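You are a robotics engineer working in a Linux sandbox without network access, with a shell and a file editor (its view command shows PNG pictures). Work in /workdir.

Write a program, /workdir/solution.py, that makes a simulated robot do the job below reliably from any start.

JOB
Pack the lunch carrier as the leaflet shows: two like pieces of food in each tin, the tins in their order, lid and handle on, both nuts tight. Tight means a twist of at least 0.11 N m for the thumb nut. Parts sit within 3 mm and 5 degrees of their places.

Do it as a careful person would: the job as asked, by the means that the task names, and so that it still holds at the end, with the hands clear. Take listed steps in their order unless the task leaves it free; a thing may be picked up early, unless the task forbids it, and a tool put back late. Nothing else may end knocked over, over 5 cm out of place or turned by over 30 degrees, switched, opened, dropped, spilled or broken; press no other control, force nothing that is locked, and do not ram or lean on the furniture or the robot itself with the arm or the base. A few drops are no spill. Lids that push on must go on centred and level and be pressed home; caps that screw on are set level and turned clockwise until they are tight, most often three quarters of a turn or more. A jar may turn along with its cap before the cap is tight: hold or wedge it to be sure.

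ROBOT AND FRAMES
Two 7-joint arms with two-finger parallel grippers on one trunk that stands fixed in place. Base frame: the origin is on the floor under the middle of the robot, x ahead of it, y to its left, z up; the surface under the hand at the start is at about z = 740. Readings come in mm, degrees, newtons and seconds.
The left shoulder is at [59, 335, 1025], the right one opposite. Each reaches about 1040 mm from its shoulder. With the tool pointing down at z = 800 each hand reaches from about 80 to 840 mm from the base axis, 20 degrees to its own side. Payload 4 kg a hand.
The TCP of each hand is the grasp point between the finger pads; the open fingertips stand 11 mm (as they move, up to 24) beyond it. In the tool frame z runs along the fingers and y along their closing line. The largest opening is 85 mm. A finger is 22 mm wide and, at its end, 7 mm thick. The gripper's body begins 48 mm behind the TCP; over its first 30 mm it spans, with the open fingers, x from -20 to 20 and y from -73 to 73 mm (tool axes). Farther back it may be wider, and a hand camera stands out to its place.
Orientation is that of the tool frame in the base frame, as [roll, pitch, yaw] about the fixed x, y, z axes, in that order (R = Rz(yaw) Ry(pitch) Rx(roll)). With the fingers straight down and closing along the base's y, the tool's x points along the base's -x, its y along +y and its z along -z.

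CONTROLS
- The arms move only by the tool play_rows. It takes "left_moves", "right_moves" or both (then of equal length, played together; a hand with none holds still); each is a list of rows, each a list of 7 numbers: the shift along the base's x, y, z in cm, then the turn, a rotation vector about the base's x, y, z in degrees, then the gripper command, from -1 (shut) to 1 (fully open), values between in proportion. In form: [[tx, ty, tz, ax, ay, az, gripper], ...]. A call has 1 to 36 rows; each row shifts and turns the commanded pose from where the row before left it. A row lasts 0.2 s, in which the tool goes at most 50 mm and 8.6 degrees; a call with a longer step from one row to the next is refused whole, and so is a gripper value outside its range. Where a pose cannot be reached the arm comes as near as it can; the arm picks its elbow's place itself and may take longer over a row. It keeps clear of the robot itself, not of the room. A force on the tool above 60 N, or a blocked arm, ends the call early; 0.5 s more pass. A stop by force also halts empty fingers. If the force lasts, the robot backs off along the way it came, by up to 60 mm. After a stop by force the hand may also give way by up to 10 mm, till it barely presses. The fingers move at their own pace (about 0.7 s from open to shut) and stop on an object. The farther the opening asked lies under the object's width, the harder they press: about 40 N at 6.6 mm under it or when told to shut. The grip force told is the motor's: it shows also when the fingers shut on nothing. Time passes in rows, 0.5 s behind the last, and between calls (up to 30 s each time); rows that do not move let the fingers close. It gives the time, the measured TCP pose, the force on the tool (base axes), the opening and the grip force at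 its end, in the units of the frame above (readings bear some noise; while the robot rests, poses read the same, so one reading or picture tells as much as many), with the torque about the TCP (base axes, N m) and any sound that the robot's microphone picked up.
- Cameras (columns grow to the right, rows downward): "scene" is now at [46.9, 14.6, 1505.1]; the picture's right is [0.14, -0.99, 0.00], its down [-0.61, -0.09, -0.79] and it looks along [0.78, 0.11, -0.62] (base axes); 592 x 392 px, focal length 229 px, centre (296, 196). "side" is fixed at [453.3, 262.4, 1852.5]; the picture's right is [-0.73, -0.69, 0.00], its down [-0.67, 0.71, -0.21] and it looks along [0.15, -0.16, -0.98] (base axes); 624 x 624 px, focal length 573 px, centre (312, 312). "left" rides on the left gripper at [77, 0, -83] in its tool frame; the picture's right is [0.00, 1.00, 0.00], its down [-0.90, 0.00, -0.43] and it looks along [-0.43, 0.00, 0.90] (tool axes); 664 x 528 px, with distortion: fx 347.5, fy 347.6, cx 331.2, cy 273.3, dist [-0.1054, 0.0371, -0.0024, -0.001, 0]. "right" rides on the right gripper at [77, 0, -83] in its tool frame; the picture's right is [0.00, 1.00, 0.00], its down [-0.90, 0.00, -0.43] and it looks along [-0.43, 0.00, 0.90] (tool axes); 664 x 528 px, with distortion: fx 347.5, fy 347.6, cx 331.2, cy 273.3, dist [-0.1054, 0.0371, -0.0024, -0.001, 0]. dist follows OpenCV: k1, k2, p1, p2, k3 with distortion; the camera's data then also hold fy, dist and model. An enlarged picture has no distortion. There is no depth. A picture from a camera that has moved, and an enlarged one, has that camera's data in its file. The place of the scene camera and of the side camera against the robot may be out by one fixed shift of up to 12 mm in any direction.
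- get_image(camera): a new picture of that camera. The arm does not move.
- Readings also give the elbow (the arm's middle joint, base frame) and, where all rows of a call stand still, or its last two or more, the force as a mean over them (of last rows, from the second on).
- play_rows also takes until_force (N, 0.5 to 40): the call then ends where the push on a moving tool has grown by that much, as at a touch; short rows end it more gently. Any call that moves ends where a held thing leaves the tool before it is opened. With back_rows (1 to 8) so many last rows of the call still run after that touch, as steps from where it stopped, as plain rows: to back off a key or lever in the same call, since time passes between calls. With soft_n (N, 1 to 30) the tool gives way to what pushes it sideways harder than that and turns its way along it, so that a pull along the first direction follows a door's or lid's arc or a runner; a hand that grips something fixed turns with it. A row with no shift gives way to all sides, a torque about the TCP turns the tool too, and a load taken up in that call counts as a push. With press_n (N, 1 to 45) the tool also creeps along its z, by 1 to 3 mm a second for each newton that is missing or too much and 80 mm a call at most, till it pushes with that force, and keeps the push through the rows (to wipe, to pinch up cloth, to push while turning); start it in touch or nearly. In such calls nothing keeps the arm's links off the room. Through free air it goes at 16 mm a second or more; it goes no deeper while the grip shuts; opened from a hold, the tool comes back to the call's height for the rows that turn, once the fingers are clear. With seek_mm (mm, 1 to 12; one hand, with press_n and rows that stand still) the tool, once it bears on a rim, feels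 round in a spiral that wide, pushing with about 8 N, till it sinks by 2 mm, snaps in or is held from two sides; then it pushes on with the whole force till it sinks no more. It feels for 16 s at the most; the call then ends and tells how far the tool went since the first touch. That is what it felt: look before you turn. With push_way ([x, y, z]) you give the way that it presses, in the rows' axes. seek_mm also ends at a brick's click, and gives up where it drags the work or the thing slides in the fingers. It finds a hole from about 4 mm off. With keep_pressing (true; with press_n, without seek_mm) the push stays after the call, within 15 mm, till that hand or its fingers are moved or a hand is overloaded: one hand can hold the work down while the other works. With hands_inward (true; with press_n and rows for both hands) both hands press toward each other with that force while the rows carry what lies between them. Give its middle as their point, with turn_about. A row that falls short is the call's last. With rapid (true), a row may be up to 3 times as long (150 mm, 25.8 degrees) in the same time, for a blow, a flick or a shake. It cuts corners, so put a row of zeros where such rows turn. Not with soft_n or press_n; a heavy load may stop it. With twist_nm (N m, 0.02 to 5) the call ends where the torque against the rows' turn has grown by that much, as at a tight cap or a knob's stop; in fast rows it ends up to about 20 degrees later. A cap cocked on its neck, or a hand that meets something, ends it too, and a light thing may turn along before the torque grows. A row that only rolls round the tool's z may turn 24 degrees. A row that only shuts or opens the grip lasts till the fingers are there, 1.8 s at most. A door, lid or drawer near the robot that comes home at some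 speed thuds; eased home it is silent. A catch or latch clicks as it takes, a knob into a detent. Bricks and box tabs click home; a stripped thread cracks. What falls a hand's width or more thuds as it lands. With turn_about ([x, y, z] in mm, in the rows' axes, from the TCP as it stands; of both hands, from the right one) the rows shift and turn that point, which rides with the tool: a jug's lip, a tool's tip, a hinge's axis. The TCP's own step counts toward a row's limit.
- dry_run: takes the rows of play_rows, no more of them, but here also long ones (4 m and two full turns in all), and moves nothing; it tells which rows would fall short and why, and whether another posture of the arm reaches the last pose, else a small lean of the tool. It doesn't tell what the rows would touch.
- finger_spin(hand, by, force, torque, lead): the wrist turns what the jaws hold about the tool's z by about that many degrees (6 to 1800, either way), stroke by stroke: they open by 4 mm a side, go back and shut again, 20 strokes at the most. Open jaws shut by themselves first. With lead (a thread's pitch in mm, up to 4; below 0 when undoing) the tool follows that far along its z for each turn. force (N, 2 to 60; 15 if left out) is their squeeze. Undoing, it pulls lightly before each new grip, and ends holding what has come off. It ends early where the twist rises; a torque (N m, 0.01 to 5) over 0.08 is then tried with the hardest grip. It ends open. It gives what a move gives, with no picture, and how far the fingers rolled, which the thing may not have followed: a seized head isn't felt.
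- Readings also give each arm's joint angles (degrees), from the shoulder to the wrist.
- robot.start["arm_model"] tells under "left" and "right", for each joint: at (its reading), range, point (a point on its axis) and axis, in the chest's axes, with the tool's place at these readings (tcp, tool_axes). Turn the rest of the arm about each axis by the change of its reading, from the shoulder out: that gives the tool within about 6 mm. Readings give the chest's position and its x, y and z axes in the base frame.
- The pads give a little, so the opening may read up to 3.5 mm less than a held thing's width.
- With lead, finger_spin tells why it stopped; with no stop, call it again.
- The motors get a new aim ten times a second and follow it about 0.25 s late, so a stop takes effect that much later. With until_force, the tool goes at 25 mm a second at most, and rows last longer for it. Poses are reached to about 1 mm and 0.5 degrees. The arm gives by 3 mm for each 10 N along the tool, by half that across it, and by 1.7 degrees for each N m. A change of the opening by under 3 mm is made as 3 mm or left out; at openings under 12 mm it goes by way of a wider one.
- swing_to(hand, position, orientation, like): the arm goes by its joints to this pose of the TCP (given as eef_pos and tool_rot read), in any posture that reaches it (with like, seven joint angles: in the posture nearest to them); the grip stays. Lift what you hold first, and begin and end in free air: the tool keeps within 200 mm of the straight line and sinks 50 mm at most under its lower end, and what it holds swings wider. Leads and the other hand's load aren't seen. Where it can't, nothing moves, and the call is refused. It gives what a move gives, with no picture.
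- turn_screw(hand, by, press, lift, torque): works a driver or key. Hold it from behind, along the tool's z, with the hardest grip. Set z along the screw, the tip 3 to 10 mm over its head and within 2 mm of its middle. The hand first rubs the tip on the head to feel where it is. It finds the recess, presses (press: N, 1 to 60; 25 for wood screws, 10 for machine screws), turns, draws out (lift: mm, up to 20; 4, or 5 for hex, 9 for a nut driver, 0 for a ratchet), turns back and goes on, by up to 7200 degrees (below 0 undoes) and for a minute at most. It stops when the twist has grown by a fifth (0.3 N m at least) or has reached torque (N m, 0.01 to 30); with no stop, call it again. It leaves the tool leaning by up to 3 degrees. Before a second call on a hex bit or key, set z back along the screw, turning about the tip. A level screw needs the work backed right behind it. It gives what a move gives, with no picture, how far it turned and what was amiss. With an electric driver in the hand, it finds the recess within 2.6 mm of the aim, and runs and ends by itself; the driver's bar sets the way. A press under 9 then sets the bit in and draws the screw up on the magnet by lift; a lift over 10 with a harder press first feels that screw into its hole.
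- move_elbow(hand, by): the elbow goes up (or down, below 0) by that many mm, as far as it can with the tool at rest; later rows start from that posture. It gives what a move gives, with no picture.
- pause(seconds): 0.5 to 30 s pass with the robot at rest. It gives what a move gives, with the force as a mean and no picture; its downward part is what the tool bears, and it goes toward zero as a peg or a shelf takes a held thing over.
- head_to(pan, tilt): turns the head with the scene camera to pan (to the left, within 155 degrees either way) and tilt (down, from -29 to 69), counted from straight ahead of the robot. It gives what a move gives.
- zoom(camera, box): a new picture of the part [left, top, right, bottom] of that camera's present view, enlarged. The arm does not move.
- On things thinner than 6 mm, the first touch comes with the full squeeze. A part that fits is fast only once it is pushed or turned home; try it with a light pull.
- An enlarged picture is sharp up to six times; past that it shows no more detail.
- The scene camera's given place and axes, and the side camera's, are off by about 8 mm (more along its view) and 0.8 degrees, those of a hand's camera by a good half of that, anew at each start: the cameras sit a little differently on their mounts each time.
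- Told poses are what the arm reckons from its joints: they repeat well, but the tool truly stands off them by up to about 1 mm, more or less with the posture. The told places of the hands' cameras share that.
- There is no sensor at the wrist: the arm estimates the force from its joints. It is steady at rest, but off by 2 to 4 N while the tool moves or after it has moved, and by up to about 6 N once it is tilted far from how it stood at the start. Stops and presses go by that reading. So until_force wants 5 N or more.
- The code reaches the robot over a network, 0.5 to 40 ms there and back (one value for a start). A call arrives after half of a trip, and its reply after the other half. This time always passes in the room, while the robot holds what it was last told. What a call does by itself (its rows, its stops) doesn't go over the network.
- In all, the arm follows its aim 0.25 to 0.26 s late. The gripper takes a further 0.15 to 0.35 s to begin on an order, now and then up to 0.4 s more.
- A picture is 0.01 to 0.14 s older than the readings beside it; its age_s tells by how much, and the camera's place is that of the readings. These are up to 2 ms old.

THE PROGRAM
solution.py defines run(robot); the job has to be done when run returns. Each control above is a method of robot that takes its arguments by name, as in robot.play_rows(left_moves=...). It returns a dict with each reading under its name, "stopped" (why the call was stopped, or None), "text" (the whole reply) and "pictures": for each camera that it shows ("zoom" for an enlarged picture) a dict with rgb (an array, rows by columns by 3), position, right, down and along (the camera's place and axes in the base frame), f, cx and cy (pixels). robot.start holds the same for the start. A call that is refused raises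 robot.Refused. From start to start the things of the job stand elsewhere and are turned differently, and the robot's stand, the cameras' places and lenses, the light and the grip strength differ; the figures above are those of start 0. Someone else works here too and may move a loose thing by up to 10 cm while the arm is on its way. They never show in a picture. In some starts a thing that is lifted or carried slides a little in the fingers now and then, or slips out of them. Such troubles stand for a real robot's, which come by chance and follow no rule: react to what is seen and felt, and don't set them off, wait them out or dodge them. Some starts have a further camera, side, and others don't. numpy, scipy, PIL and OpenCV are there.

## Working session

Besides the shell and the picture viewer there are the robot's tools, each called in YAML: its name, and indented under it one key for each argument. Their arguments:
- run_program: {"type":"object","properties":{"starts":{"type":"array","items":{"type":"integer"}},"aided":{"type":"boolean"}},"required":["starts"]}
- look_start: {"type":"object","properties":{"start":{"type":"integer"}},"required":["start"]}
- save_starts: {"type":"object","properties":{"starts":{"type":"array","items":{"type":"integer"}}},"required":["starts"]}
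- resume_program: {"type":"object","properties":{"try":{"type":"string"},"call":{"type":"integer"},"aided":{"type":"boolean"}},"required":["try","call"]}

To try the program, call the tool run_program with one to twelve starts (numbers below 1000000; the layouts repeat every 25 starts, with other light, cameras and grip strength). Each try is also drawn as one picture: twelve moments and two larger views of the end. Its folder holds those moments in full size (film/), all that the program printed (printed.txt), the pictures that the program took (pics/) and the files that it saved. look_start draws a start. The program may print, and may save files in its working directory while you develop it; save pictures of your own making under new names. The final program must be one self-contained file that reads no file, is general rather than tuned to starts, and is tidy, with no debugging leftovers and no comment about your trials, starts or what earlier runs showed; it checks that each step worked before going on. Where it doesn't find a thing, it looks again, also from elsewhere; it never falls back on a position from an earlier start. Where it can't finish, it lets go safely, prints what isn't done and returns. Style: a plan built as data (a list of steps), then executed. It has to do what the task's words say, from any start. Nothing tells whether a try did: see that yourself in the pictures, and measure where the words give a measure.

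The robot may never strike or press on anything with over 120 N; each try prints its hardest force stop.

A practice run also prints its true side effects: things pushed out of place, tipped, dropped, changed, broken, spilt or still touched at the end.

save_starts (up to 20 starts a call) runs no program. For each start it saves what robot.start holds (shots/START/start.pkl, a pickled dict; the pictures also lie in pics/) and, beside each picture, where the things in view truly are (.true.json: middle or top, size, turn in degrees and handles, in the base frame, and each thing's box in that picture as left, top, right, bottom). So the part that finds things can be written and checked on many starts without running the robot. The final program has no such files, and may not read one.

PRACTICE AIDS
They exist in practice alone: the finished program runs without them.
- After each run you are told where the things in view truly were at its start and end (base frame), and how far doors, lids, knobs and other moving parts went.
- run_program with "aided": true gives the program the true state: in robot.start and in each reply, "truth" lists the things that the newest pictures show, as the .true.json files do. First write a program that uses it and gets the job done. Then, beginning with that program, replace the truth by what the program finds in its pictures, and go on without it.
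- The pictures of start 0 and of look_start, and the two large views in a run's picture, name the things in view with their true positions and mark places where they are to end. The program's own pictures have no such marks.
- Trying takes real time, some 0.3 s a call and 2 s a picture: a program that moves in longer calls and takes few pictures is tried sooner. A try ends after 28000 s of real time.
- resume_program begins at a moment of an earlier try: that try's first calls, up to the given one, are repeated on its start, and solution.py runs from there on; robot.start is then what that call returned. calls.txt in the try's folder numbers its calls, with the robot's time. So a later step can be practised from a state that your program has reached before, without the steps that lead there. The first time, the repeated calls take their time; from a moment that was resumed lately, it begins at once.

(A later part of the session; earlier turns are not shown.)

```bash
cd /workdir; cat src/dev_rec.py src/dev_trace.py; cat dev/x_food4.py; cat dev/off.py; ls dev runs | head -150 | tr '\n' ' '
```

```text
# ---- development harness
import pickle as _pickle, builtins as _b, time as _time, traceback as _tb
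np.set_printoptions(precision=1, suppress=True, linewidth=220)
_LOG = open('log.txt', 'w')
def _log(*a): _b.print(*a, file=_LOG, flush=True)
class _Rec:
    def __init__(s, robot):
        s.r = robot; s.start = robot.start; s.Refused = robot.Refused; s.n = 0; s.f = open('replies.pkl', 'wb'); s.truth = {}; s.t = 0; s.keep('start', {}, robot.start)
    def keep(s, name, k, o):
        d = dict(o); d['pictures'] = {c: {a: b for a, b in p.items() if a != 'rgb'} for c, p in (o.get('pictures') or {}).items()}
        _pickle.dump((s.n, name, k, d), s.f); s.f.flush(); s.t = o.get('time_s', s.t)
        new = {}
        for t in o.get('truth') or []: new.setdefault(t['name'], []).append(t)
        s.truth = new if o.get('pictures') else s.truth
    def __getattr__(s, name):
        def f(**k):
            s.n += 1
            try: o = getattr(s.r, name)(**k)
            except s.Refused as e: _log(f'  #{s.n} {name} REFUSED {e}'); raise
            s.keep(name, k, o)
            if name != 'get_image' and 'left_eef_pos' in o:
                h = k.get('hand') or ('left' if 'left_moves' in k else 'right')
                extra = [l for l in o['text'].split('\n') if not l.startswith(('left', 'right', 'time_s', 'chest', 'head'))]
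                opt = {a: b for a, b in k.items() if not a.endswith('moves') and name == 'play_rows'}
                _log(f"  #{s.n} {h[0]} {o['time_s']} n{len(k.get(h + '_moves', []))}", *[np.array(o[h + '_' + a]) for a in ('eef_pos', 'tool_rot', 'force')], 'Tz', o[h + '_torque'][2], 'g', o[h + '_finger_gap'], o[h + '_finger_force'], 'j7', o[h + '_joint angles'][6], opt or '', extra or '')
            return o
        return f
_fit=fit; _run=run; _R=[None]; _P=[None]
_NAMES={'tin_shape':' tin','frame_shape':'frame','lid_shape':'lid','handle_shape':'handle','nut_shape':'nut','shape':'frame','rods_shape':'frame'}
import sys as _sys
def _s(T): return f'{np.round(place_of(T),1)} y{yaw_of(T):.1f} t{tilt_of(T):.1f}'
def fit(shape,views,guess,spread,*a):
    f,q=_fit(shape,views,guess,spread,*a); who=_sys._getframe(1).f_code.co_name
    k=1
    while who in('confirm','settle'): k+=1; who=_sys._getframe(k).f_code.co_name
    if who not in('locate','calibrate'):
        nm=_NAMES.get(shape.__name__); d=inv(guess)@f
        ts=[t for n,l in _R[0].truth.items() for t in l if (nm in n if nm else any(w in n for w in('vine','kibbeh','biscuit')))]
        tr=''
        if ts:
            h=lambda t:(t['foot_top_z'][1]-t['foot_top_z'][0])/2
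            t=min(ts,key=lambda t:norm(np.array(t['centre'])-carried(f,np.array([[0,0,h(t)]]))[0]))
            e=carried(f,np.array([[0,0,h(t) if t['tilt']<3 else {' tin':20,'handle':31,'lid':14.5,'nut':8}.get(nm,11)]]))[0]-t['centre']
            tr=f"| err {e} yaw {wrap(yaw_of(f)-t['yaw'],180):.1f} ttilt {t['tilt']}"
        _log(f'     {who} {shape.__name__[:6]} v{len(views)} q{q:.2f} {_s(f)} d{place_of(d)}{turn_of(d)}',tr)
    return f,q
def print(*a): _b.print(*a); _log('!!',*a)
def _step(step):
    def act(p,*a):
        _P[0]=p; _log(f'== {step.title} #{_R[0].n} t{_R[0].t} cpu{_time.process_time():.0f}'); return step.action(p,*a)
    return Step(step.title,act,step.arguments)
PLAN=[_step(s) for s in PLAN][:_LAST]
def run(robot):
    _R[0]=robot if isinstance(robot,_Rec) else _Rec(robot)
    try: _run(_R[0])
    except Exception: _log(_tb.format_exc()); _b.print(_tb.format_exc()[-600:])
    _log(f'== end #{_R[0].n} t{_R[0].t} cpu{_time.process_time():.0f}')

def _sweep(p):
    b=p.bench
    things=[t for t in b.loose if t.kind in FOODS]
    plans=[(things[1],[38.2]*45,1),(things[4],[37.8]*45,1),(things[0],[39.7]*3,2),(things[3],[39.7]*3,2)]
    for thing,asks,mode in plans:
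        up=4.4
        def choose():
            o=[]
            for arm in p.arms:
                g=thing.kind.grips[0]; c,t=way_in(arm,b,thing,g); o.append((c+2*arm.is_parked,arm,g,t))
            return min(o,key=lambda x:x[0])
        try:
            arm,tool=p.approach(thing,choose)
            arm.move(raised(tool,10))
            for _ in range(3):
                arm.feel(raised(tool,-14),force=5,step=2.5)
                if arm.tool[2,3]<tool[2,3]:break
            z0=arm.tool[2,3]; tool=raised(tool,z0+up-tool[2,3])
            arm.move(tool); out=[]; last=None
            now=lambda:arm.link.readings['time_s']
            rd=lambda s:f"{arm.gap}/{arm.reading('finger_force')}{'!' if s else ''}"
            def where():
                arm.snap(); ts=[t for l in _R[0].truth.values() for t in l if norm(np.array(t['centre'][:2])-place_of(arm.tool)[:2])<15 and 'platter' not in t['name']]
                return f"(dz{arm.tool[2,3]-ts[0]['centre'][2]:.1f} t{ts[0]['tilt']})" if ts else '(?)'
            for i,ask in enumerate(asks):
                if ask!=last: out.append(f'\n    [{ask}]'); last=ask
                o=rd(not arm.set_jaws(ask))
                if mode==2 or i+1==len(asks):
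                    for k in range(2): o+='>'+rd(arm.play([STILL]))
                    o+=where(); arm.move(raised(arm.tool,25),step=9)
                    for k in range(2 if mode==2 else 3):
                        hi=raised(tool,60); 
                        arm.move(hi,pose((-40,100,0))@hi); arm.move(turned(hi,(0,0,25))); arm.move(hi); arm.play([STILL]*15)
                    o+='>>'+rd(0)+where()
                    arm.move(raised(tool,10)); arm.feel(raised(tool,0.5),force=6)
                out.append(o)
                arm.opening=56
                arm.play([STILL,*arm.rows([tool],5,5)])
            _log('XX',thing.name[:4],[round(float(v)) for v in place_of(thing.frame)[:2]],' '.join(out))
            arm.move(raised(tool,60))
        except Trouble as e: _log('XX trouble',e,' '.join(out)); p.recover()
Bench.confirm.__globals__['looks_like0']=looks_like
def looks_like(kind,views,frame):
    return _sys._getframe(1).f_code.co_name=='confirm' or looks_like0(kind,views,frame)
PLAN=[PLAN[0],_step(Step('sweep',_sweep))]
"""offline access to recorded runs"""
import sys, os, glob, pickle, json, time
src=''.join(open(f).read() for f in sorted(glob.glob('/workdir/src/p[0-9]_*.py')))
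exec(compile(src,'sol','exec'))
np.set_printoptions(precision=2,suppress=True,linewidth=220)
class Run:
    def __init__(s,d):
        s.d=d if d.startswith('/') else '/workdir/runs/'+d; s.rep={}; s.read={}
        f=open(s.d+'/replies.pkl','rb'); last=None
        while True:
            try: n,name,k,o=pickle.load(f)
            except Exception: break
            if 'left_eef_pos' in o: last=o
            s.rep[n]=(name,k,o); s.read[n]=last
        s.link=type('L',(),{})(); s.arms={h:Arm(s.link,h) for h in('left','right')}
        fs=sorted((f for f in glob.glob(s.d+'/pics/*.png') if not os.path.basename(f).startswith('000')),key=lambda f:int(os.path.basename(f).split('_')[0])); s.file=dict(zip([n for n in s.rep if n and s.rep[n][2]['pictures']],fs))
        s.start=int(s.d.split('start')[-1])
    def pics(s,h=None): return [n for n,(name,k,o) in s.rep.items() if name=='get_image' and k['camera'] in ((h,) if h else ('left','right'))]
    def reply(s,n):
        name,k,o=s.rep[n]; o=dict(o); o['pictures']={c:dict(p,rgb=cv2.imread(s.file[n])[...,::-1].copy()) for c,p in o['pictures'].items()} if n else {}
        return o
    def arm(s,n): return s.arms[s.rep[n][1]['camera']]
    def snap(s,n):
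        s.link.readings=s.read[n]; s.link.call=lambda *a,**k: s.reply(n); return s.arm(n).snap()
    def view(s,n): return s.arm(n).view(s.snap(n))
    def calibrate(s,count={'left':6,'right':4}):
        for h in count: s.arms[h].calibrate([s.snap(n) for n in s.pics(h)[:count[h]]])
    def layout(s):
        out={}
        for f in glob.glob(f'/workdir/shots/{s.start%25}/pics/*.true.json'):
            for t in json.load(open(f))['things']: out[t['name'],tuple(t['centre'])]=t
        return list(out.values())
def draw(view,items,zoom=1,crop=None):
    im=view.rgb[...,::-1].copy(); im[view.clear==0]=im[view.clear==0]*0.7+(50,0,0)
    im=cv2.resize(im,None,fx=zoom,fy=zoom,interpolation=cv2.INTER_CUBIC)
    for shape,T,*c in items:
        e=shape(view.eye(T)); uv=view.project(carried(T,e[:,:3]))
        for a in uv[view.shows(uv)]: cv2.circle(im,tuple(np.round(((a+.5)*zoom-.5)*8).astype(int)),8,c[0] if c else (0,255,0),-1,cv2.LINE_AA,3)
    if crop is not None:
        u,v=((view.project(np.array(crop[0],float))+.5)*zoom).astype(int); w=crop[1]; im=cv2.copyMakeBorder(im,w,w,w,w,cv2.BORDER_CONSTANT)[v:v+2*w,u:u+2*w]
    return im
def tile(ims,cols,out='/workdir/dev/m1.png'):
    ims=list(ims)
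    while len(ims)%cols: ims.append(np.zeros_like(ims[0]))
    cv2.imwrite(out,np.vstack([np.hstack(ims[i:i+cols]) for i in range(0,len(ims),cols)]))
def show(T): return f'{place_of(T)} yaw {yaw_of(T):.1f} tilt {tilt_of(T):.1f}'
dev: ba.py base.py bias.py cal8_0.json cal8_10.json cal8_15.json cal8_23.json cal8_6.json cal_0_left_cam.json cal_0_left_tcp.json cal_4_left_cam.json cal_4_left_tcp.json cal_6_left_cam.json cal_6_left_tcp.json colours.pkl f0.png f1.png f2.png f2.py f3.png f3.py f4.png fing.json fit_fing.py fit_tin.py foodgr.py fp.pkl h0.png h1.png h2.png h3.png h4.png jo.py l0.png l1.png l2.png l3.png l4.png leaves.png lg.sh m1.png m2.png m3.png mont.py off.py res.pkl scenes0.png scenes1.png scenes2.png scr.py src_022 stack.py summ.py summ.txt t0.png t1.png t1.py t10.py t11.py t12.py t13.py t14.py t15.py t16.py t17.py t18.py t2.png t2.py t3.png t3.py t3b.py t4.png t4.py t5.png t5.py t6.png t6.py t7.png t7.py t8.png t8.py t9.py x_food.py x_food2.py x_food3.py x_food4.py  runs: 003_start0 004_start0 005_start0 006_start0 007_start0 007_start4 007_start6 008_start0 008_start10 008_start15 008_start23 008_start6 009_start0 010_start0 011_start0 012_start0 013_start0 014_start0 015_start0 016_start0 017_start0 018_start0 019_start0 020_start26 020_start28 020_start30 020_start32 020_start34 020_start36 020_start38 020_start40 020_start42 020_start44 021_start0 021_start12 021_start19 021_start3 022_start0 022_start12 022_start19 022_start3 023_start1 023_start10 023_start11 023_start2 023_start4 023_start5 023_start6 023_start7 023_start8 023_start9 024_start1 024_start10 024_start2 024_start4 024_start5 024_start6 025_start0 025_start1 025_start10 025_start2 
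```

View /workdir/start0/pics/000_side.png

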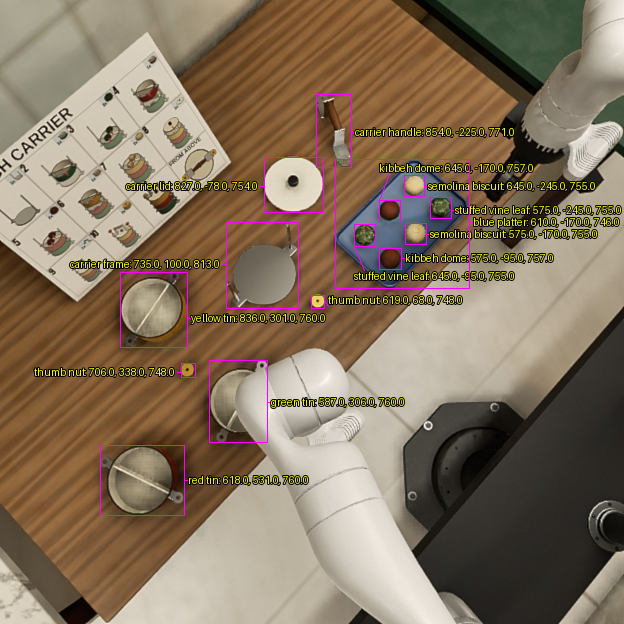

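```bash
cd /workdir; for d in runs/023_*; do echo "--- $d"; grep -E '^(!!|== end)' $d/log.txt | cut -c1-150 | uniq -c | head -14; done; cat dev/lg.sh; cat dev/t12.py; cat dev/scr.py
```

```text
--- runs/023_start1
      2 !! pack the vine leaf: the vine leaf does not stay in one place
      5 !! pack the biscuit: the biscuit does not stay in one place
      1 !! Not done: pack the biscuit; pack the biscuit; pack the lid; pack the handle; pack the nut; run the first nut down; pack the nut; tighten the second
      1 == end #394 t658.5 cpu36
--- runs/023_start10
      1 !! pack the biscuit: the fingers did not close on the biscuit
      4 !! pack the biscuit: the biscuit is not to be seen
      1 !! Not done: pack the biscuit; pack the biscuit; pack the lid; pack the handle; pack the nut; run the first nut down; pack the nut; tighten the second
      1 == end #358 t573.1 cpu55
--- runs/023_start11
      1 !! draw the carrier near: the left arm stopped in row 5 (left hand): the held thing left the tool; the commanded pose is now the measured one
      4 !! draw the carrier near: the nut is not to be seen
      1 !! Not done: draw the carrier near; pack the vine leaf; pack the vine leaf; pack the red tin; pack the kibbeh; pack the kibbeh; pack the yellow tin; p
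      1 == end #204 t309.5 cpu40
--- runs/023_start2
      1 !! pack the kibbeh: the kibbeh does not sit right
      1 !! The lunch carrier is packed.
      1 == end #734 t1049.3 cpu39
--- runs/023_start4
      1 !! pack the vine leaf: the left arm stopped in row 4 (left hand): the held thing left the tool; the commanded pose is now the measured one
      1 !! pack the vine leaf: the left arm stopped in row 3 (left hand): the held thing left the tool; the commanded pose is now the measured one
      1 !! pack the handle: the handle is not in the hand
      4 !! pack the handle: the handle is not to be seen
      1 !! Not done: pack the handle; pack the nut; run the first nut down; pack the nut; tighten the second nut; tighten the first nut; try the second nut ag
      1 == end #467 t753.9 cpu74
--- runs/023_start5
      1 !! pack the biscuit: the fingers did not close on the biscuit
      4 !! pack the biscuit: the biscuit is not to be seen
      1 !! Not done: pack the biscuit; pack the lid; pack the handle; pack the nut; run the first nut down; pack the nut; tighten the second nut; tighten the 
      1 == end #375 t595.6 cpu54
--- runs/023_start6
      1 !! pack the vine leaf: the fingers did not close on the vine leaf
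      1 !! pack the vine leaf: the vine leaf does not sit right
      1 !! pack the vine leaf: the vine leaf does not stay in one place
      1 !! pack the vine leaf: the vine leaf does not sit right
      1 !! pack the vine leaf: the vine leaf does not stay in one place
      1 !! Not done: pack the vine leaf; pack the vine leaf; pack the red tin; pack the kibbeh; pack the kibbeh; pack the yellow tin; pack the biscuit; pack t
      1 == end #184 t318.4 cpu21
--- runs/023_start7
      5 !! pack the biscuit: the biscuit does not stay in one place
      1 !! Not done: pack the biscuit; pack the biscuit; pack the lid; pack the handle; pack the nut; run the first nut down; pack the nut; tighten the second
      1 == end #287 t473.3 cpu28
--- runs/023_start8
      5 !! pack the biscuit: the biscuit does not stay in one place
      1 !! Not done: pack the biscuit; pack the biscuit; pack the lid; pack the handle; pack the nut; run the first nut down; pack the nut; tighten the second
      1 == end #303 t492.0 cpu30
--- runs/023_start9
      1 !! The lunch carrier is packed.
      1 == end #762 t1062.2 cpu41
#!/bin/bash
# lg.sh run from-pattern [lines]
sed -n "/$2/,\$p" /workdir/runs/$1/log.txt | grep -v '^     follow.*| err \[ *-\?[0-2]\.[0-9]* *-\?[0-2]\.[0-9]* *-\?[0-3]\.' | sed -E 's/\["?.?stopped in row ([0-9]+) \([a-z]+ hand\): (the force on the tool changed|the held thing left)[^]]*\]/STOP\1 \2/; s/\{.until_force.: ([0-9]+)\}/uf\1/; s/ Tz [-0-9.]+//; s/ j7 [-0-9.]+//; s/ +/ /g; s/-0\.([] ])/0\1/g; s/ 0\. / 0 /g' | cut -c1-170 | head -${3:-40}
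import sys,numpy as np
sys.path.insert(0,'dev')
from scr import load,wrap
R=load(sys.argv[1]); thr=float(sys.argv[2]); acts=''; tot={}; last={}; y0=0
for n,name,k,o in R:
    if name=='play_rows':
        m=k.get('left_moves') or k.get('right_moves'); sw=sum(r[5] for r in m)
        g=o['left_finger_gap']; y=o['left_tool_rot'][2]
        if 20<g<27 and abs(sw)>3: acts+=f' T{wrap(y0-y):.0f}/{g:.1f}'+('!' if o['stopped'] else '')
        elif 20<g<27: acts+=f' c{g:.1f}'
        y0=y
    if name=='get_image':
        T=o.get('truth') or []
        c=[t for t in T if 'frame' in t['name']]
        N=[t for t in T if 'nut' in t['name'] and 880<t['centre'][2]<890]
        F=[t_ for t_ in T if 'kibbeh' in t_['name']]
        if not c or not N: continue
        ch=False
        for t in N:
            key=t['centre'][1]>c[0]['centre'][1]
            d=wrap(t['yaw']-last.get(key,t['yaw'])); tot[key]=tot.get(key,0)-d; last[key]=t['yaw']; ch|=abs(d)>0
        if (ch or acts) and len(tot)==2 and min(tot.values())>thr: print(n,[int(v) for v in tot.values()],[t['foot_top_z'][0] for t in N],c[0]['yaw'],np.mean([f['centre'][:2] for f in F],0)-c[0]['centre'][:2] if len(F)==2 else '',acts)
        acts=''
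import sys,pickle,numpy as np
def load(run):
    f=open(f'/workdir/runs/{run}/replies.pkl','rb'); R=[]
    while True:
        try: R.append(pickle.load(f))
        except EOFError: return R
def wrap(a,p=360): return (a+p/2)%p-p/2
if __name__=='__main__':
    R=load(sys.argv[1]); a,b=int(sys.argv[2]),int(sys.argv[3])
    last=None; pend=None; tot=0; tcp=np.zeros(3)
    for n,name,k,o in R:
        if not a<=n<=b: continue
        if 'left_eef_pos' in o: tcp=np.array(o['left_eef_pos'])
        if name=='play_rows':
            m=k.get('left_moves') or k.get('right_moves'); sw=sum(r[5] for r in m)
            if o['left_finger_gap']<27 and abs(sw)>5:
                pend=[n,round(sw),o['left_torque'][2],o['left_finger_gap'],o['left_finger_force'],o['left_force'],o['stopped']]
            elif pend and len(pend)==7: pend.append(o['left_torque'][2])
        if name=='get_image':
            T={}
            for t in o.get('truth') or []: T.setdefault(t['name'],[]).append(t)
            nuts=T.get('thumb nut',[]); pass
            if not nuts: continue
            nut=min(nuts,key=lambda t:np.linalg.norm(np.array(t['centre'])-tcp))
            car=(T.get('carrier handle') or T.get('carrier frame'))[0]
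            cur=(nut['yaw'],car['yaw'])
            if pend and last:
                d=wrap(cur[0]-last[0]); c=wrap(cur[1]-last[1],180); tot+=d-c
                print(f"#{pend[0]} sw{pend[1]} nut{d:.0f} car{c:.0f} tot{tot:.0f} z{nut['centre'][2]:.0f} Tz{pend[2]:.2f}>{pend[7]:.2f} g{pend[3]}/{pend[4]:.0f} F{np.round(pend[5]).astype(int)}",pend[6] or '')
                pend=None
            last=cur
```

```bash
cd /workdir; grep -n -B22 'does not sit right' runs/023_start2/log.txt | cut -c1-200 | head -40; echo; grep -n -B12 'handle is not in the hand' runs/023_start4/log.txt | cut -c1-220; grep -h 'inspect' runs/023_*/log.txt | grep lambd | cut -c1-190 | head -60
```

```text
255-  #173 l 299.5 n2 [ 590.  -178.5  768.5] [179.7 -12.1 -44.7] [-0.9  1.1 -1. ] Tz 0.11 g 56.7 0.1 j7 -16.0  
256-  #174 l 300.8 n2 [ 589.4 -178.   768. ] [179.7 -12.1 -44.7] [-0.2  0.5 -3.1] Tz 0.18 g 41.7 2.7 j7 -16.1  
257-  #175 l 302.1 n4 [ 589.3 -178.6  793.2] [179.7 -12.1 -44.7] [-0.4 -0.4 -2.7] Tz 0.09 g 41.7 2.4 j7 -15.4  
258-     look <lambd v1 q0.77 [ 592.7 -182.   769.1] y135.0 t0.0 d[0.  0.  1.9][-0.  0. -0.] | err [-0.3 -0.  -0.4] yaw 77.0 ttilt 0
259-     look <lambd v1 q0.78 [ 592.4 -181.7  769.2] y135.0 t0.0 d[0. 0. 0.][-0. -0.  0.] | err [-0.5  0.3 -0.3] yaw 77.0 ttilt 0
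260-  #177 l 305.8 n15 [633.3  82.8 928.1] [-178.2   -2.3  -21.8] [-0.9  1.5 -1.9] Tz 0.17 g 41.7 2.4 j7 -18.3  
261-     look <lambd v1 q0.76 [634.2  83.4 903.1] y158.4 t10.1 d[ 0.  -0.   1.4][ 0.  0. -0.] | err [-0.2  0.3 -3. ] yaw 77.4 ttilt 10
262-     look <lambd v1 q0.76 [633.9  83.5 903.7] y158.4 t10.1 d[0. 0. 0.][-0. -0.  0.] | err [-0.5  0.4 -2.4] yaw 77.4 ttilt 10
263-     follow shape v1 q0.69 [608.4  92.5 740.1] y67.8 t0.0 d[0.1 0.2 0.3][ 0. -0.  0.] | err [0.4 0.5 0.1] yaw -0.2 ttilt 0
264-     follow nut_sh v1 q0.95 [595.  265.8 740. ] y-180.0 t0.0 d[ 0.1 -0.3  0. ][-0. -0. -0.] | err [-1.   0.8  0. ] yaw 23.0 ttilt 0
265-     follow nut_sh v1 q0.97 [624.5 340.5 740. ] y-179.8 t0.0 d[ 0.1 -0.3  0. ][-0. -0. -0.] | err [-0.5  1.5  0. ] yaw -36.8 ttilt 0
266-  #179 l 308.1 n8 [632.9  81.2 862.5] [-178.6   -2.3  -21.9] [ 0.2  1.9 -2.3] Tz 0.21 g 41.7 2.6 j7 -20.1  
267-     look <lambd v1 q0.66 [633.8  81.6 837.9] y158.2 t10.0 d[ 0.  -0.   1.8][-0.  0. -0.] | err [-0.6  0.6 -2.3] yaw 78.2 ttilt 10
268-     look <lambd v1 q0.62 [633.4  81.7 838.1] y158.2 t10.0 d[0. 0. 0.][-0. -0.  0.] | err [-0.9  0.7 -2.1] yaw 78.2 ttilt 10
269-     aim shape v2 q0.71 [608.5  92.5 740.4] y67.8 t0.0 d[ 0.  -0.2  0.3][ 0.  -0.  -0.1] | err [0.5 0.5 0.4] yaw -0.2 ttilt 0
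270-     aim shape v2 q0.71 [608.5  92.5 740.4] y67.8 t0.0 d[-0.  0.  0.][ 0. -0.  0.] | err [0.5 0.5 0.4] yaw -0.2 ttilt 0
271-  #181 l 311.0 n11 [632.9  81.9 819.4] [-178.2   -2.1  -21.9] [ 0.4  1.2 -2.2] Tz 0.1 g 41.7 2.3 j7 -21.9 {'until_force': 6} 
272-  #182 l 312.3 n2 [632.7  81.7 820.7] [-178.2   -2.1  -21.9] [-0.1  0.7 -1.9] Tz 0.17 g 50.4 0.0 j7 -21.9  
273-  #183 l 313.4 n3 [633.6  81.6 865. ] [-178.2   -2.1  -21.9] [ 0.   2.3 -2.4] Tz 0.06 g 50.4 0.1 j7 -20.2  
274-  #185 l 315.8 n9 [623.9  81.4 962. ] [-178.2   -2.1  -21.9] [ 2.  -0.1 -0.5] Tz 0.21 g 50.4 0.1 j7 -17.9  
275-     inspect <lambd v2 q0.76 [632.8  81.9 791.4] y158.2 t0.0 d[ 0.7 -0.6 -0. ][ 0. -0.  0.] | err [-0.2 -0.1  0.9] yaw 71.2 ttilt 0
276-     inspect shape v2 q0.77 [608.5  92.4 740.2] y67.8 t0.0 d[-0.1 -0.  -0.2][ 0. -0.  0.] | err [0.5 0.4 0.2] yaw -0.2 ttilt 0
277:!! pack the kibbeh: the kibbeh does not sit right

470-     aim rods_s v2 q0.34 [573.7 247.2 740. ] y84.0 t0.0 d[-0.3  0.7 -0. ][-0.  -0.  -0.2] | err [-0.3 -2.8 -0. ] yaw 3.0 ttilt 0
471-  #315 r 521.9 n9 [571.6 246.3 945.8] [163.2 -16.9  86.6] [-0.5  1.5  0.9] Tz 0.03 g 18.3 23.1 j7 21.7 {'until_force': 9} ["stopped in row 9 (right hand): the force on the tool changed by as much as was asked; the co
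472-     look handle v1 q0.77 [574.3 247.4 887.2] y-96.1 t0.8 d[0.6 0.4 0.5][-0.1 -1.3 -2.2] | err [0.  0.7 1.2] yaw -0.1 ttilt 0
473-     look handle v1 q0.35 [573.2 232.2 881.4] y-98.3 t13.9 d[-0.   0.1  0. ][ 0.2 -0.2 -0.3] | err [ 0.2 -7.4 -5.6] yaw -2.3 ttilt 0
474-  #317 r 523.7 n6 [571.1 245.2 951.7] [163.8 -17.2  86.4] [-0.8  2.7  0.5] Tz -0.14 g 18.3 22.8 j7 22.2  
475-     look handle v1 q0.80 [573.1 246.6 893.1] y-96.2 t0.3 d[0.6 0.3 0.5][-0.1 -1.3 -2.3] | err [0.2 0.7 1.6] yaw -0.2 ttilt 1
476-     look handle v1 q0.31 [572.2 241.  891.4] y-96.5 t7.5 d[-0.3 -0.  -0.1][-0.1  0.2 -0.2] | err [-0.  -1.  -0.4] yaw -0.5 ttilt 1
477-     aim shape v2 q0.84 [574.2 247.5 740. ] y84.0 t0.0 d[ 0.4 -0.5  0.1][-0.  0. -0.] | err [ 0.2 -2.5  0. ] yaw 3.0 ttilt 0
478-     aim rods_s v2 q0.34 [573.6 247.3 740. ] y83.9 t0.0 d[-0.3  0.6 -0. ][-0.  -0.  -0.1] | err [-0.4 -2.7  0. ] yaw 2.9 ttilt 0
479-  #319 r 526.2 n9 [571.8 246.8 934.7] [163.7 -17.2  86.4] [-0.5  2.3 -1.5] Tz 0.03 g 18.3 22.7 j7 21.4 {'until_force': 9} 
480-     look handle v1 q0.28 [574.3 249.3 876.2] y-94.6 t1.4 d[-0.5  0.6  0.6][-0.9  0.  -0.7] | err [0.8 0.7 2.2] yaw 3.4 ttilt 1
481-     look handle v1 q0.34 [573.3 233.9 869.3] y-98.4 t12.8 d[-0.  -0.2  1. ][ 0.7  0.5 -0.4] | err [ 0.2 -7.  -5.5] yaw -0.4 ttilt 1
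482:!! pack the handle: the handle is not in the hand
     inspect <lambd v2 q0.76 [581.5 172.6 751. ] y165.4 t0.0 d[-0.2 -0.4 -0. ][-0.  0.  0.] | err [-0.5 -0.4 -0.5] yaw 1.4 ttilt 0
     inspect <lambd v2 q0.70 [637.1 157.8 751.1] y165.5 t0.0 d[ 0.6 -0.   0. ][ 0. -0. -0.] | err [ 0.1 -0.2 -0.4] yaw -18.5 ttilt 0
     inspect <lambd v2 q0.77 [583.1 172.7 791. ] y164.5 t0.0 d[ 0.3 -0.2  0. ][-0. -0.  0.] | err [ 0.1 -0.3  0.5] yaw 46.5 ttilt 0
     inspect <lambd v2 q0.80 [638.2 156.5 791. ] y165.1 t0.0 d[ 0.1 -0.3 -0. ][ 0. -0.  0.] | err [0.2 0.5 0.5] yaw 76.1 ttilt 0
     inspect <lambd v2 q0.70 [610.9 179.4 751.7] y164.4 t0.0 d[-0.3 -0.  -0. ][-0.  0. -0.] | err [-1.1 -0.6  0.2] yaw -63.6 ttilt 0
     inspect <lambd v2 q0.77 [554.2 197.  751.3] y164.5 t0.0 d[-0.1 -0.2  0. ][ 0.  0. -0.] | err [-0.8  0.  -0.2] yaw 50.5 ttilt 0
     inspect <lambd v2 q0.77 [612.6 180.1 791.4] y164.3 t0.0 d[-0.1  0.  -0. ][-0.  0.  0.] | err [-0.4  0.1  0.9] yaw 56.3 ttilt 0
     inspect <lambd v2 q0.82 [557.2 197.3 791.4] y164.0 t0.0 d[ 1.1 -0.2  0. ][-0. -0.  0.] | err [0.2 0.3 0.9] yaw 77.0 ttilt 0
     inspect <lambd v2 q0.74 [580.6 104.9 750.9] y158.2 t0.0 d[ 0.5  0.2 -0. ][ 0.  0. -0.] | err [-0.4 -0.1 -0.6] yaw -2.8 ttilt 0
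     inspect <lambd v2 q0.67 [633.9  81.4 751.3] y158.2 t0.0 d[ 0.8  0.2 -0. ][ 0. -0. -0.] | err [-0.1  0.4 -0.2] yaw -25.8 ttilt 0
     inspect <lambd v2 q0.76 [582.5 103.4 791.1] y157.9 t0.0 d[-0.2 -0.1  0. ][-0. -0.  0.] | err [-0.5  0.4  0.6] yaw 57.9 ttilt 0
     inspect <lambd v2 q0.76 [632.8  81.9 791.4] y158.2 t0.0 d[ 0.7 -0.6 -0. ][ 0. -0.  0.] | err [-0.2 -0.1  0.9] yaw 71.2 ttilt 0
     inspect <lambd v2 q0.77 [635.7  81.3 791.3] y157.8 t0.0 d[ 0.2 -0.1 -0. ][ 0. -0.  0.] | err [-0.3  0.3  0.8] yaw 70.8 ttilt 0
     inspect <lambd v2 q0.64 [582.1 103.4 830.8] y157.6 t0.0 d[-0.1  0.1  0. ][ 0. -0. -0.] | err [ 0.1  0.4 -0.2] yaw 17.6 ttilt 0
     inspect <lambd v2 q0.64 [635.3  81.2 831.2] y157.9 t0.0 d[ 0.8  0.2 -0. ][ 0.  0. -0.] | err [-0.7  0.2  0.2] yaw 37.9 ttilt 0
     inspect <lambd v2 q0.65 [544.3 253.4 750.6] y171.3 t0.0 d[-0.3  0.5  0. ][-0. -0. -0.] | err [ 1.3  0.4 -0.9] yaw -45.7 ttilt 0
     inspect <lambd v2 q0.59 [602.2 244.8 750.8] y171.3 t0.0 d[-0.2  0.8 -0. ][-0.  0. -0.] | err [ 1.2  0.8 -0.7] yaw -30.7 ttilt 0
     inspect <lambd v2 q0.69 [546.4 253.7 790.8] y171.5 t0.0 d[0.9 0.7 0. ][ 0. -0. -0.] | err [1.4 0.7 0.3] yaw 48.5 ttilt 0
     inspect <lambd v2 q0.67 [604.7 245.  790.6] y171.0 t0.0 d[0.3 0.2 0. ][ 0. -0. -0.] | err [1.7 1.  0.1] yaw 83.0 ttilt 0
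     inspect <lambd v2 q0.62 [546.9 254.  831. ] y171.7 t0.0 d[0.7 0.5 0. ][ 0. -0. -0.] | err [ 1.9 -0.  -0. ] yaw 8.7 ttilt 0
     inspect <lambd v2 q0.59 [605.  244.8 830.5] y171.6 t0.0 d[ 0.6  0.7 -0. ][-0. -0. -0.] | err [ 2.   0.8 -0.5] yaw -76.4 ttilt 0
     inspect <lambd v2 q0.69 [623.3 157.5 751. ] y160.6 t0.0 d[ 0.1  0.  -0. ][-0.  0. -0.] | err [-0.7  0.5 -0.5] yaw -65.4 ttilt 0
     inspect <lambd v2 q0.73 [569.4 177.2 750.6] y160.9 t0.0 d[0.6 0.1 0. ][ 0. -0. -0.] | err [-0.6  1.2 -0.9] yaw -26.1 ttilt 0
     inspect <lambd v2 q0.72 [624.3 157.1 791. ] y160.9 t0.0 d[-0.4 -0.2 -0. ][-0. -0.  0.] | err [0.3 0.1 0.5] yaw 53.9 ttilt 0
     inspect <lambd v2 q0.72 [570.2 176.6 790.5] y160.7 t0.0 d[-0.5  0.3  0. ][-0. -0.  0.] | err [0.2 0.6 0. ] yaw 71.7 ttilt 0
     inspect <lambd v2 q0.58 [625.7 157.8 830.8] y160.1 t0.0 d[-0.2 -0.7 -0. ][ 0.  0. -0.] | err [-0.3  0.8 -0.2] yaw 13.1 ttilt 0
     inspect <lambd v2 q0.68 [580.6 193.1 750.9] y169.8 t0.0 d[ 0.8  0.3 -0. ][ 0. -0.  0.] | err [ 1.6  1.1 -0.1] yaw 13.8 ttilt 0
     inspect <lambd v2 q0.65 [579.9 194.1 751.1] y169.9 t0.0 d[ 0.  -0.2  0. ][ 0. -0.  0.] | err [2.9 1.1 0.1] yaw 12.9 ttilt 0
     inspect <lambd v2 q0.72 [580.2 114.7 751.6] y156.6 t0.0 d[-0.2  0.1 -0. ][ 0. -0. -0.] | err [ 0.2 -0.3  0.1] yaw 7.6 ttilt 0
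     inspect <lambd v2 q0.67 [631.1  91.4 751.6] y157.0 t0.0 d[-0.6  0.4 -0. ][-0. -0. -0.] | err [ 0.1 -0.6  0.1] yaw -29.0 ttilt 0
     inspect <lambd v2 q0.75 [579.2 114.5 791.5] y157.0 t0.0 d[0.2 0.1 0. ][ 0. -0. -0.] | err [ 0.2 -0.5  1. ] yaw 47.0 ttilt 0
     inspect <lambd v2 q0.80 [632.   91.6 791.6] y156.7 t0.0 d[-0.1  0.1  0. ][-0. -0. -0.] | err [ 0.  -0.4  1.1] yaw 72.7 ttilt 0
     inspect <lambd v2 q0.69 [557.8 192.2 751.2] y168.2 t0.0 d[ 1.1 -0.  -0. ][ 0.  0. -0.] | err [ 0.8 -0.8 -0.3] yaw -60.8 ttilt 0
     inspect <lambd v2 q0.62 [615.1 180.7 751.4] y167.5 t0.0 d[-0.2 -0.5 -0. ][-0.  0. -0.] | err [ 1.1 -0.3 -0.1] yaw -34.5 ttilt 0
     inspect <lambd v2 q0.75 [558.2 192.4 791.2] y167.7 t0.0 d[ 0.3 -0.2  0. ][ 0. -0.  0.] | err [ 1.2 -0.6  0.7] yaw 44.7 ttilt 0
     inspect <lambd v2 q0.77 [615.1 180.  791.1] y166.9 t0.0 d[-0.8 -0.1  0. ][-0.  0.  0.] | err [1.1 0.  0.6] yaw 80.9 ttilt 0
     inspect <lambd v2 q0.77 [543.5 194.6 751. ] y166.8 t0.0 d[ 0.1  0.3 -0. ][ 0. -0. -0.] | err [-0.5 -0.4 -0.5] yaw -63.2 ttilt 0
     inspect <lambd v2 q0.69 [600.6 181.3 751.2] y166.0 t0.0 d[-0.2 -0.1 -0. ][-0. -0. -0.] | err [ 0.6 -0.7 -0.3] yaw 50.0 ttilt 0
     inspect <lambd v2 q0.80 [545.7 193.5 791. ] y165.9 t0.0 d[ 0.1 -0.7  0. ][-0. -0.  0.] | err [-0.3 -0.5  0.5] yaw 55.9 ttilt 0
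     inspect <lambd v2 q0.78 [602.  180.5 791. ] y166.0 t0.0 d[-0.6 -0.2 -0. ][-0. -0. -0.] | err [-0.  -0.5  0.5] yaw 76.0 ttilt 0
     inspect <lambd v2 q0.73 [545.6 194.2 830.8] y165.9 t0.0 d[0.5 0.3 0. ][ 0. -0.  0.] | err [-0.4 -0.8 -0.2] yaw 15.9 ttilt 0
     inspect <lambd v2 q0.63 [601.2 180.2 830.6] y166.2 t0.0 d[0.2 0.2 0. ][-0. -0.  0.] | err [ 0.2 -0.8 -0.4] yaw 36.2 ttilt 0
```

```bash
cd /workdir; dev/lg.sh 023_start4 '== pack the handle' 44
```

```text
== pack the handle #297 t492.2 cpu30
 #298 l 495.4 n11 [ 429.4 479.9 1020.4] [-179.9 -0.2 0.2] [ 0.8 -0.4 0.1] g 45.0 0.0 
 #299 r 499.0 n12 [ 646.1 -151. 999.7] [164.2 -16.3 44.4] [-1.5 1.7 0.5] g 49.9 0.0 
 #301 r 501.8 n11 [ 723.4 -173.8 845. ] [164. -15.7 44.8] [-0.9 2.3 0.2] g 49.9 0.1 
 approach handle v1 q0.89 [ 727.2 -173.1 740.4] y-135.4 t0.0 d[-0.2 -0.1 -0.2][ 0 0 0.] | err [ 0.2 -0.1 0.4] yaw -0.4 ttilt 0
 approach handle v2 q0.89 [ 727.2 -173.2 740.3] y-135.3 t0.0 d[ 0.1 0.1 0 ][ 0 0 0.] | err [ 0.2 -0.2 0.3] yaw -0.3 ttilt 0
 #303 r 504.9 n12 [ 725. -172.6 799. ] [163.7 -16.1 44.9] [-0.3 1.1 0.8] g 49.9 0.0 uf7 
 #304 r 506.4 n2 [ 725.3 -172.8 799.5] [163.7 -16.1 44.9] [-0.4 0.7 0.1] g 18.3 22.7 
 #305 r 507.8 n4 [ 725.9 -172. 824.7] [163.7 -16.1 44.9] [-1.6 0.7 0.7] g 18.3 22.9 
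 look handle v1 q0.94 [ 728.5 -172.7 765.3] y-137.1 t0.3 d[-0.3 0.6 -0.2][0 -0.3 -1.7] | err [0.6 0.5 0.3] yaw -0.1 ttilt 0
 look handle v1 q0.50 [ 724.4 -177.3 761.7] y-137.2 t5.3 d[-0.6 0.4 0.2][ 0.4 0.4 -0.2] | err [-1.6 -2.3 -3.5] yaw -0.2 ttilt 0
 #307 r 512.4 n20 [469. 201.8 967.4] [163.7 -16.6 83.5] [-1. 2.1 -0.3] g 18.3 22.5 
 look handle v1 q0.88 [471.5 203.4 908.1] y-98.5 t0.2 d[-0.3 0.6 -0.1][0 -0.3 -1.8] | err [-0.6 0.3 1.1] yaw 0.5 ttilt 1
 look handle v1 q0.32 [470.3 190.1 899.5] y-99.9 t11.0 d[-0.1 -0.1 -1. ][0 0.1 0.1] | err [-0.4 -7. -8.1] yaw -0.9 ttilt 1
 #309 r 514.7 n8 [571.8 245.3 953.2] [164. -16.4 85.6] [-1.1 2.3 -1.6] g 18.3 23.1 
 look handle v1 q0.81 [573.8 246.8 893.6] y-96.5 t0.3 d[-0.3 0.5 -0.4][-0.2 -0.2 -2. ] | err [0 0.8 0.1] yaw -0.5 ttilt 0
 look handle v1 q0.43 [573.5 240.4 890.3] y-96.3 t5.3 d[-0.5 0 0.4][ 0.2 0.3 -0.1] | err [0 -2.7 -3.3] yaw -0.3 ttilt 0
 aim shape v2 q0.84 [574.4 247.5 740. ] y84.3 t0.0 d[ 0.1 -0.4 -0.3][0 0 0.5] | err [ 0.4 -2.5 0 ] yaw 3.3 ttilt 0
 aim rods_s v2 q0.34 [573.7 247.2 740. ] y84.0 t0.0 d[-0.3 0.7 0 ][0 0 -0.2] | err [-0.3 -2.8 0 ] yaw 3.0 ttilt 0
 #311 r 517.5 n10 [570.9 246. 946.1] [163.2 -16.2 86.5] [-0.7 1.6 0.2] g 18.3 22.7 uf9 STOP10 the force on the tool changed
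 look handle v1 q0.74 [573.7 247.1 886.6] y-95.9 t0.6 d[-0.1 0.5 -0.3][-0.1 -0.5 -2. ] | err [-0.5 0.3 1.1] yaw 0.1 ttilt 0
 look handle v1 q0.44 [573.9 240.6 883.4] y-96.3 t5.7 d[-0.2 0.5 0.5][ 0.5 0 -0.7] | err [-0.2 -3.2 -2.3] yaw -0.3 ttilt 0
 #313 r 519.3 n6 [571.2 245.4 952.6] [163.9 -16.5 86.3] [-0.6 1.9 -0.8] g 18.3 22.8 
 look handle v1 q0.79 [573.3 246.8 893.1] y-96.0 t0.2 d[-0.1 0.5 -0.3][-0.1 -0.5 -2. ] | err [-0.6 -0.1 0.6] yaw 0.0 ttilt 0
 look handle v1 q0.42 [573.4 240.6 889.9] y-96.1 t5.2 d[-0.4 0.3 0.6][ 0.4 0.2 -0.6] | err [-0.3 -3.5 -2.7] yaw -0.1 ttilt 0
 aim shape v2 q0.84 [574.4 247.5 740. ] y84.2 t0.0 d[ 0.3 -0.7 0 ][0 0 0.2] | err [ 0.4 -2.5 0 ] yaw 3.2 ttilt 0
 aim rods_s v2 q0.34 [573.7 247.2 740. ] y84.0 t0.0 d[-0.3 0.7 0 ][0 0 -0.2] | err [-0.3 -2.8 0 ] yaw 3.0 ttilt 0
 #315 r 521.9 n9 [571.6 246.3 945.8] [163.2 -16.9 86.6] [-0.5 1.5 0.9] g 18.3 23.1 uf9 STOP9 the force on the tool changed
 look handle v1 q0.77 [574.3 247.4 887.2] y-96.1 t0.8 d[0.6 0.4 0.5][-0.1 -1.3 -2.2] | err [0. 0.7 1.2] yaw -0.1 ttilt 0
 look handle v1 q0.35 [573.2 232.2 881.4] y-98.3 t13.9 d[0 0.1 0 ][ 0.2 -0.2 -0.3] | err [ 0.2 -7.4 -5.6] yaw -2.3 ttilt 0
 #317 r 523.7 n6 [571.1 245.2 951.7] [163.8 -17.2 86.4] [-0.8 2.7 0.5] g 18.3 22.8 
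 look handle v1 q0.80 [573.1 246.6 893.1] y-96.2 t0.3 d[0.6 0.3 0.5][-0.1 -1.3 -2.3] | err [0.2 0.7 1.6] yaw -0.2 ttilt 1
 look handle v1 q0.31 [572.2 241. 891.4] y-96.5 t7.5 d[-0.3 0 -0.1][-0.1 0.2 -0.2] | err [0 -1. -0.4] yaw -0.5 ttilt 1
 aim shape v2 q0.84 [574.2 247.5 740. ] y84.0 t0.0 d[ 0.4 -0.5 0.1][0 0 0] | err [ 0.2 -2.5 0 ] yaw 3.0 ttilt 0
 aim rods_s v2 q0.34 [573.6 247.3 740. ] y83.9 t0.0 d[-0.3 0.6 0 ][0 0 -0.1] | err [-0.4 -2.7 0 ] yaw 2.9 ttilt 0
 #319 r 526.2 n9 [571.8 246.8 934.7] [163.7 -17.2 86.4] [-0.5 2.3 -1.5] g 18.3 22.7 uf9 
 look handle v1 q0.28 [574.3 249.3 876.2] y-94.6 t1.4 d[-0.5 0.6 0.6][-0.9 0 -0.7] | err [0.8 0.7 2.2] yaw 3.4 ttilt 1
 look handle v1 q0.34 [573.3 233.9 869.3] y-98.4 t12.8 d[0 -0.2 1. ][ 0.7 0.5 -0.4] | err [ 0.2 -7. -5.5] yaw -0.4 ttilt 1
!! pack the handle: the handle is not in the hand
 #321 r 527.7 n2 [571.6 246.8 935.1] [163.6 -17.2 86.4] [-0.2 2.2 -0.6] g 28.5 0.0 
 #322 r 529.2 n5 [ 570.8 246.9 1029.5] [163.6 -17.2 86.5] [-1.7 1. 0 ] g 28.5 0.1 
 #323 r 532.9 n0 [ 449.6 -380.3 1019.9] [179.9 0 -0.1] [ 0 0.8 -0.3] g 28.5 0.0 
== pack the handle #323 t532.9 cpu31
 #324 l 535.4 n10 [ 531.7 306.1 1020.1] [-179.8 -15.1 -3. ] [0.1 2.2 0 ] g 45.0 0.1 
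```

```bash
cd /workdir; for r in 023_start2 023_start9 022_start0 022_start19 022_start3; do echo == $r; dev/lg.sh $r '== pack the handle' 60 | grep -E 'aim|uf9|inspect|!!' | head -9; done
```

```text
== 023_start2
 aim shape v2 q0.88 [607.9 91.9 739.6] y68.2 t0.0 d[0 -0.1 -0.1][0 0 0.] | err [-0.1 -0.1 -0.4] yaw 0.2 ttilt 0
 aim rods_s v2 q0.58 [608.1 92.1 739.6] y68.0 t0.0 d[ 0.3 -0.1 0 ][ 0 0. -0.2] | err [ 0.1 0.1 -0.4] yaw 0.0 ttilt 0
 #303 r 493.4 n10 [607.9 90.8 934.8] [179.7 -8. 67.9] [-1.3 -0.5 0.2] g 18.3 24.6 uf9 
 inspect handle v2 q0.84 [608.3 92.3 871.4] y-112.1 t0.0 d[0.2 0.2 0.7][0 0 0.2] | err [-0.7 -0.7 0.4] yaw -0.1 ttilt 0
 inspect handle v2 q0.84 [608.3 92.3 871.5] y-112.2 t0.1 d[0 0 0.1][-0.1 0 0 ] | err [-0.7 -0.7 0.5] yaw -0.2 ttilt 0
 inspect shape v2 q0.78 [608.2 92.1 740.2] y67.8 t0.0 d[ 0 -0.1 0.6][ 0 0. -0.3] | err [0.2 0.1 0.2] yaw -0.2 ttilt 0
 aim shape v2 q0.80 [607.9 91.9 740. ] y67.6 t0.0 d[ 0 0 -0.1][ 0 0 0] | err [-0.1 -0.1 0 ] yaw -0.4 ttilt 0
 aim <lambd v2 q0.55 [607.9 91.7 740. ] y67.6 t0.0 d[-0.2 0 0 ][ 0 0 0] | err [-26.1 10.7 -11.5] yaw 63.6 ttilt 0
 #325 r 520.1 n8 [633.9 155.6 907.8] [179.7 -24.4 67.5] [-1.6 -0.3 6.7] g 23.1 19.4 uf9 
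== 023_start9
 aim shape v2 q0.85 [573.1 187. 740. ] y77.2 t0.0 d[0 -0.1 -0.2][0 0 -0.6] | err [ 0.1 -1. 0 ] yaw 1.2 ttilt 0
 aim rods_s v2 q0.33 [573.1 186.6 740. ] y77.1 t0.0 d[-0.4 0 0 ][0 0 -0.1] | err [ 0.1 -1.4 0 ] yaw 1.1 ttilt 0
 #279 r 461.9 n9 [571.6 184.2 935.9] [172.1 -16.7 77. ] [-1.2 1.3 1.4] g 18.5 24.0 uf9 
 inspect handle v2 q0.77 [573.1 187.6 871.2] y-103.8 t0.0 d[ 0.4 -0.5 0.2][0 0 -0.3] | err [0.1 0.6 0.2] yaw 0.2 ttilt 0
 inspect handle v2 q0.77 [573.1 187.6 871.2] y-103.8 t0.2 d[ 0 0 -0.1][0 -0.2 0 ] | err [0.1 0.7 0.2] yaw 0.2 ttilt 0
 inspect shape v2 q0.67 [573.2 187.5 740.1] y76.3 t0.0 d[-0.7 0.1 0.1][0 0 -0.8] | err [ 0.2 -0.5 0.1] yaw 0.3 ttilt 0
 aim shape v2 q0.74 [573.2 186.9 740.5] y76.2 t0.0 d[0 -0.1 -0.1][0 0 0.] | err [ 0.2 -1.1 0.5] yaw 0.2 ttilt 0
 aim <lambd v2 q-0.32 [573.1 187.3 740.5] y76.2 t0.0 d[0.3 0.2 0 ][0 0 0.] | err [-26.9 5.3 -11. ] yaw -39.8 ttilt 0
 #301 l 492.1 n8 [591.1 265.5 913.5] [180. -22.1 -89. ] [-1.5 0.7 0.9] g 23.1 18.4 uf9 STOP8 the force on the tool changed
== 022_start0
 aim shape v2 q0.84 [608.2 93.1 738.7] y68.3 t0.0 d[0 0.3 0.3][0. 0 0.1] | err [-0.8 1.1 -1.3] yaw 0.3 ttilt 0
 aim rods_s v2 q0.52 [608.6 92.9 738.7] y68.3 t0.0 d[0 -0.4 0 ][ 0 0 -0.1] | err [-0.4 0.9 -1.3] yaw 0.3 ttilt 0
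 inspect handle v1 q0.80 [608.9 93.1 870.6] y-111.5 t0.0 d[-0.2 0.3 1. ][0 0 0.1] | err [-0.1 1.1 -0.4] yaw -0.5 ttilt 0
 inspect handle v1 q0.81 [608.9 93.1 870.9] y-111.5 t0.2 d[ 0 0 0.3][-0.2 0 0 ] | err [0 1. -0.1] yaw -0.5 ttilt 0
 inspect shape v1 q0.75 [608.6 93.3 738.9] y68.4 t0.0 d[0.4 0.2 0.2][0. 0 0.2] | err [-0.4 1.3 -1.1] yaw 0.4 ttilt 0
 aim shape v2 q0.81 [608.2 91.6 739.5] y68.3 t0.0 d[0.3 0.1 0.1][ 0 0 1.1] | err [-0.8 -0.4 -0.5] yaw 0.3 ttilt 0
 aim <lambd v2 q0.45 [607.7 91.2 739.5] y68.3 t0.0 d[-0.6 0.3 0 ][0 0 0.] | err [ 26.7 -10.8 -12. ] yaw 29.3 ttilt 0
!! pack the nut: the nut did not go in
== 022_start19
 aim shape v2 q0.83 [572.3 257.4 738.8] y-101.8 t0.0 d[1.4 0 0. ][ 0 0 -1.4] | err [-0.7 -1.6 -1.2] yaw -0.8 ttilt 0
 aim rods_s v2 q0.65 [572.5 258.2 738.8] y-101.4 t0.0 d[-0.8 0 0 ][0 0 0.5] | err [-0.5 -0.8 -1.2] yaw -0.4 ttilt 0
!! pack the handle: the right arm fell short
 aim shape v2 q0.85 [572.2 257.5 738. ] y-102.1 t0.0 d[-0.1 0 0.1][ 0 0 0.1] | err [-0.8 -1.5 -2. ] yaw -1.1 ttilt 0
 aim rods_s v2 q0.60 [572.2 257.7 738. ] y-102.0 t0.0 d[-0.2 0 0 ][ 0 0 0.1] | err [-0.8 -1.3 -2. ] yaw -1.0 ttilt 0
!! pack the handle: the handle did not go in
 aim shape v2 q0.86 [572.2 257.6 738.7] y-102.2 t0.0 d[-0.1 0.2 0.3][ 0 0 0.1] | err [-0.8 -1.4 -1.3] yaw -1.2 ttilt 0
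 aim rods_s v2 q0.67 [572.5 258.1 738.7] y-101.8 t0.0 d[-0.6 0.2 0 ][0 0 0.5] | err [-0.5 -0.9 -1.3] yaw -0.8 ttilt 0
== 022_start3
 aim shape v2 q0.91 [618.7 199.4 739.1] y69.6 t0.0 d[ 0 -0.3 -0.3][0 0 0] | err [-0.3 -0.6 -0.9] yaw 0.6 ttilt 0
 aim rods_s v2 q0.68 [618.9 199.7 739.1] y69.4 t0.0 d[ 0.3 -0.1 0 ][ 0 0. -0.3] | err [-0.1 -0.3 -0.9] yaw 0.4 ttilt 0
 inspect handle v1 q0.80 [619.4 199.2 870.8] y-111.3 t0.0 d[-0.1 0.4 0.7][0 0 0.2] | err [ 0.4 0.2 -0.2] yaw -0.3 ttilt 0
 inspect handle v1 q0.79 [619.3 199.2 871. ] y-111.4 t0.1 d[0 -0.1 0.2][0 -0.1 0 ] | err [ 0.3 0.3 0 ] yaw -0.4 ttilt 0
 inspect shape v1 q0.71 [619.2 199.4 739.9] y68.7 t0.0 d[-0.2 -0.4 0.8][ 0 0. -0.6] | err [ 0.2 -0.6 -0.1] yaw -0.3 ttilt 0
 aim shape v2 q0.79 [619.3 199.5 739.4] y68.6 t0.0 d[ 0 0.2 -0.3][ 0 0 0.] | err [ 0.3 -0.5 -0.6] yaw -0.4 ttilt 0
 aim <lambd v2 q0.64 [618.8 199.6 739.4] y68.6 t0.0 d[-0.1 0.6 0 ][0 0 0.] | err [-26.2 9.6 -12.1] yaw 74.6 ttilt 0
 inspect nut_sh v1 q0.87 [646.3 270.5 880.4] y83.6 t0.0 d[0.7 0 0. ][0 0 0] | err [ 0.3 0.5 -0.6] yaw 36.6 ttilt 0
 inspect nut_sh v1 q0.87 [646.3 270.5 881.1] y83.6 t0.1 d[ 0 0 0.6][0 0.1 0 ] | err [0.3 0.5 0.1] yaw 36.6 ttilt 0
```

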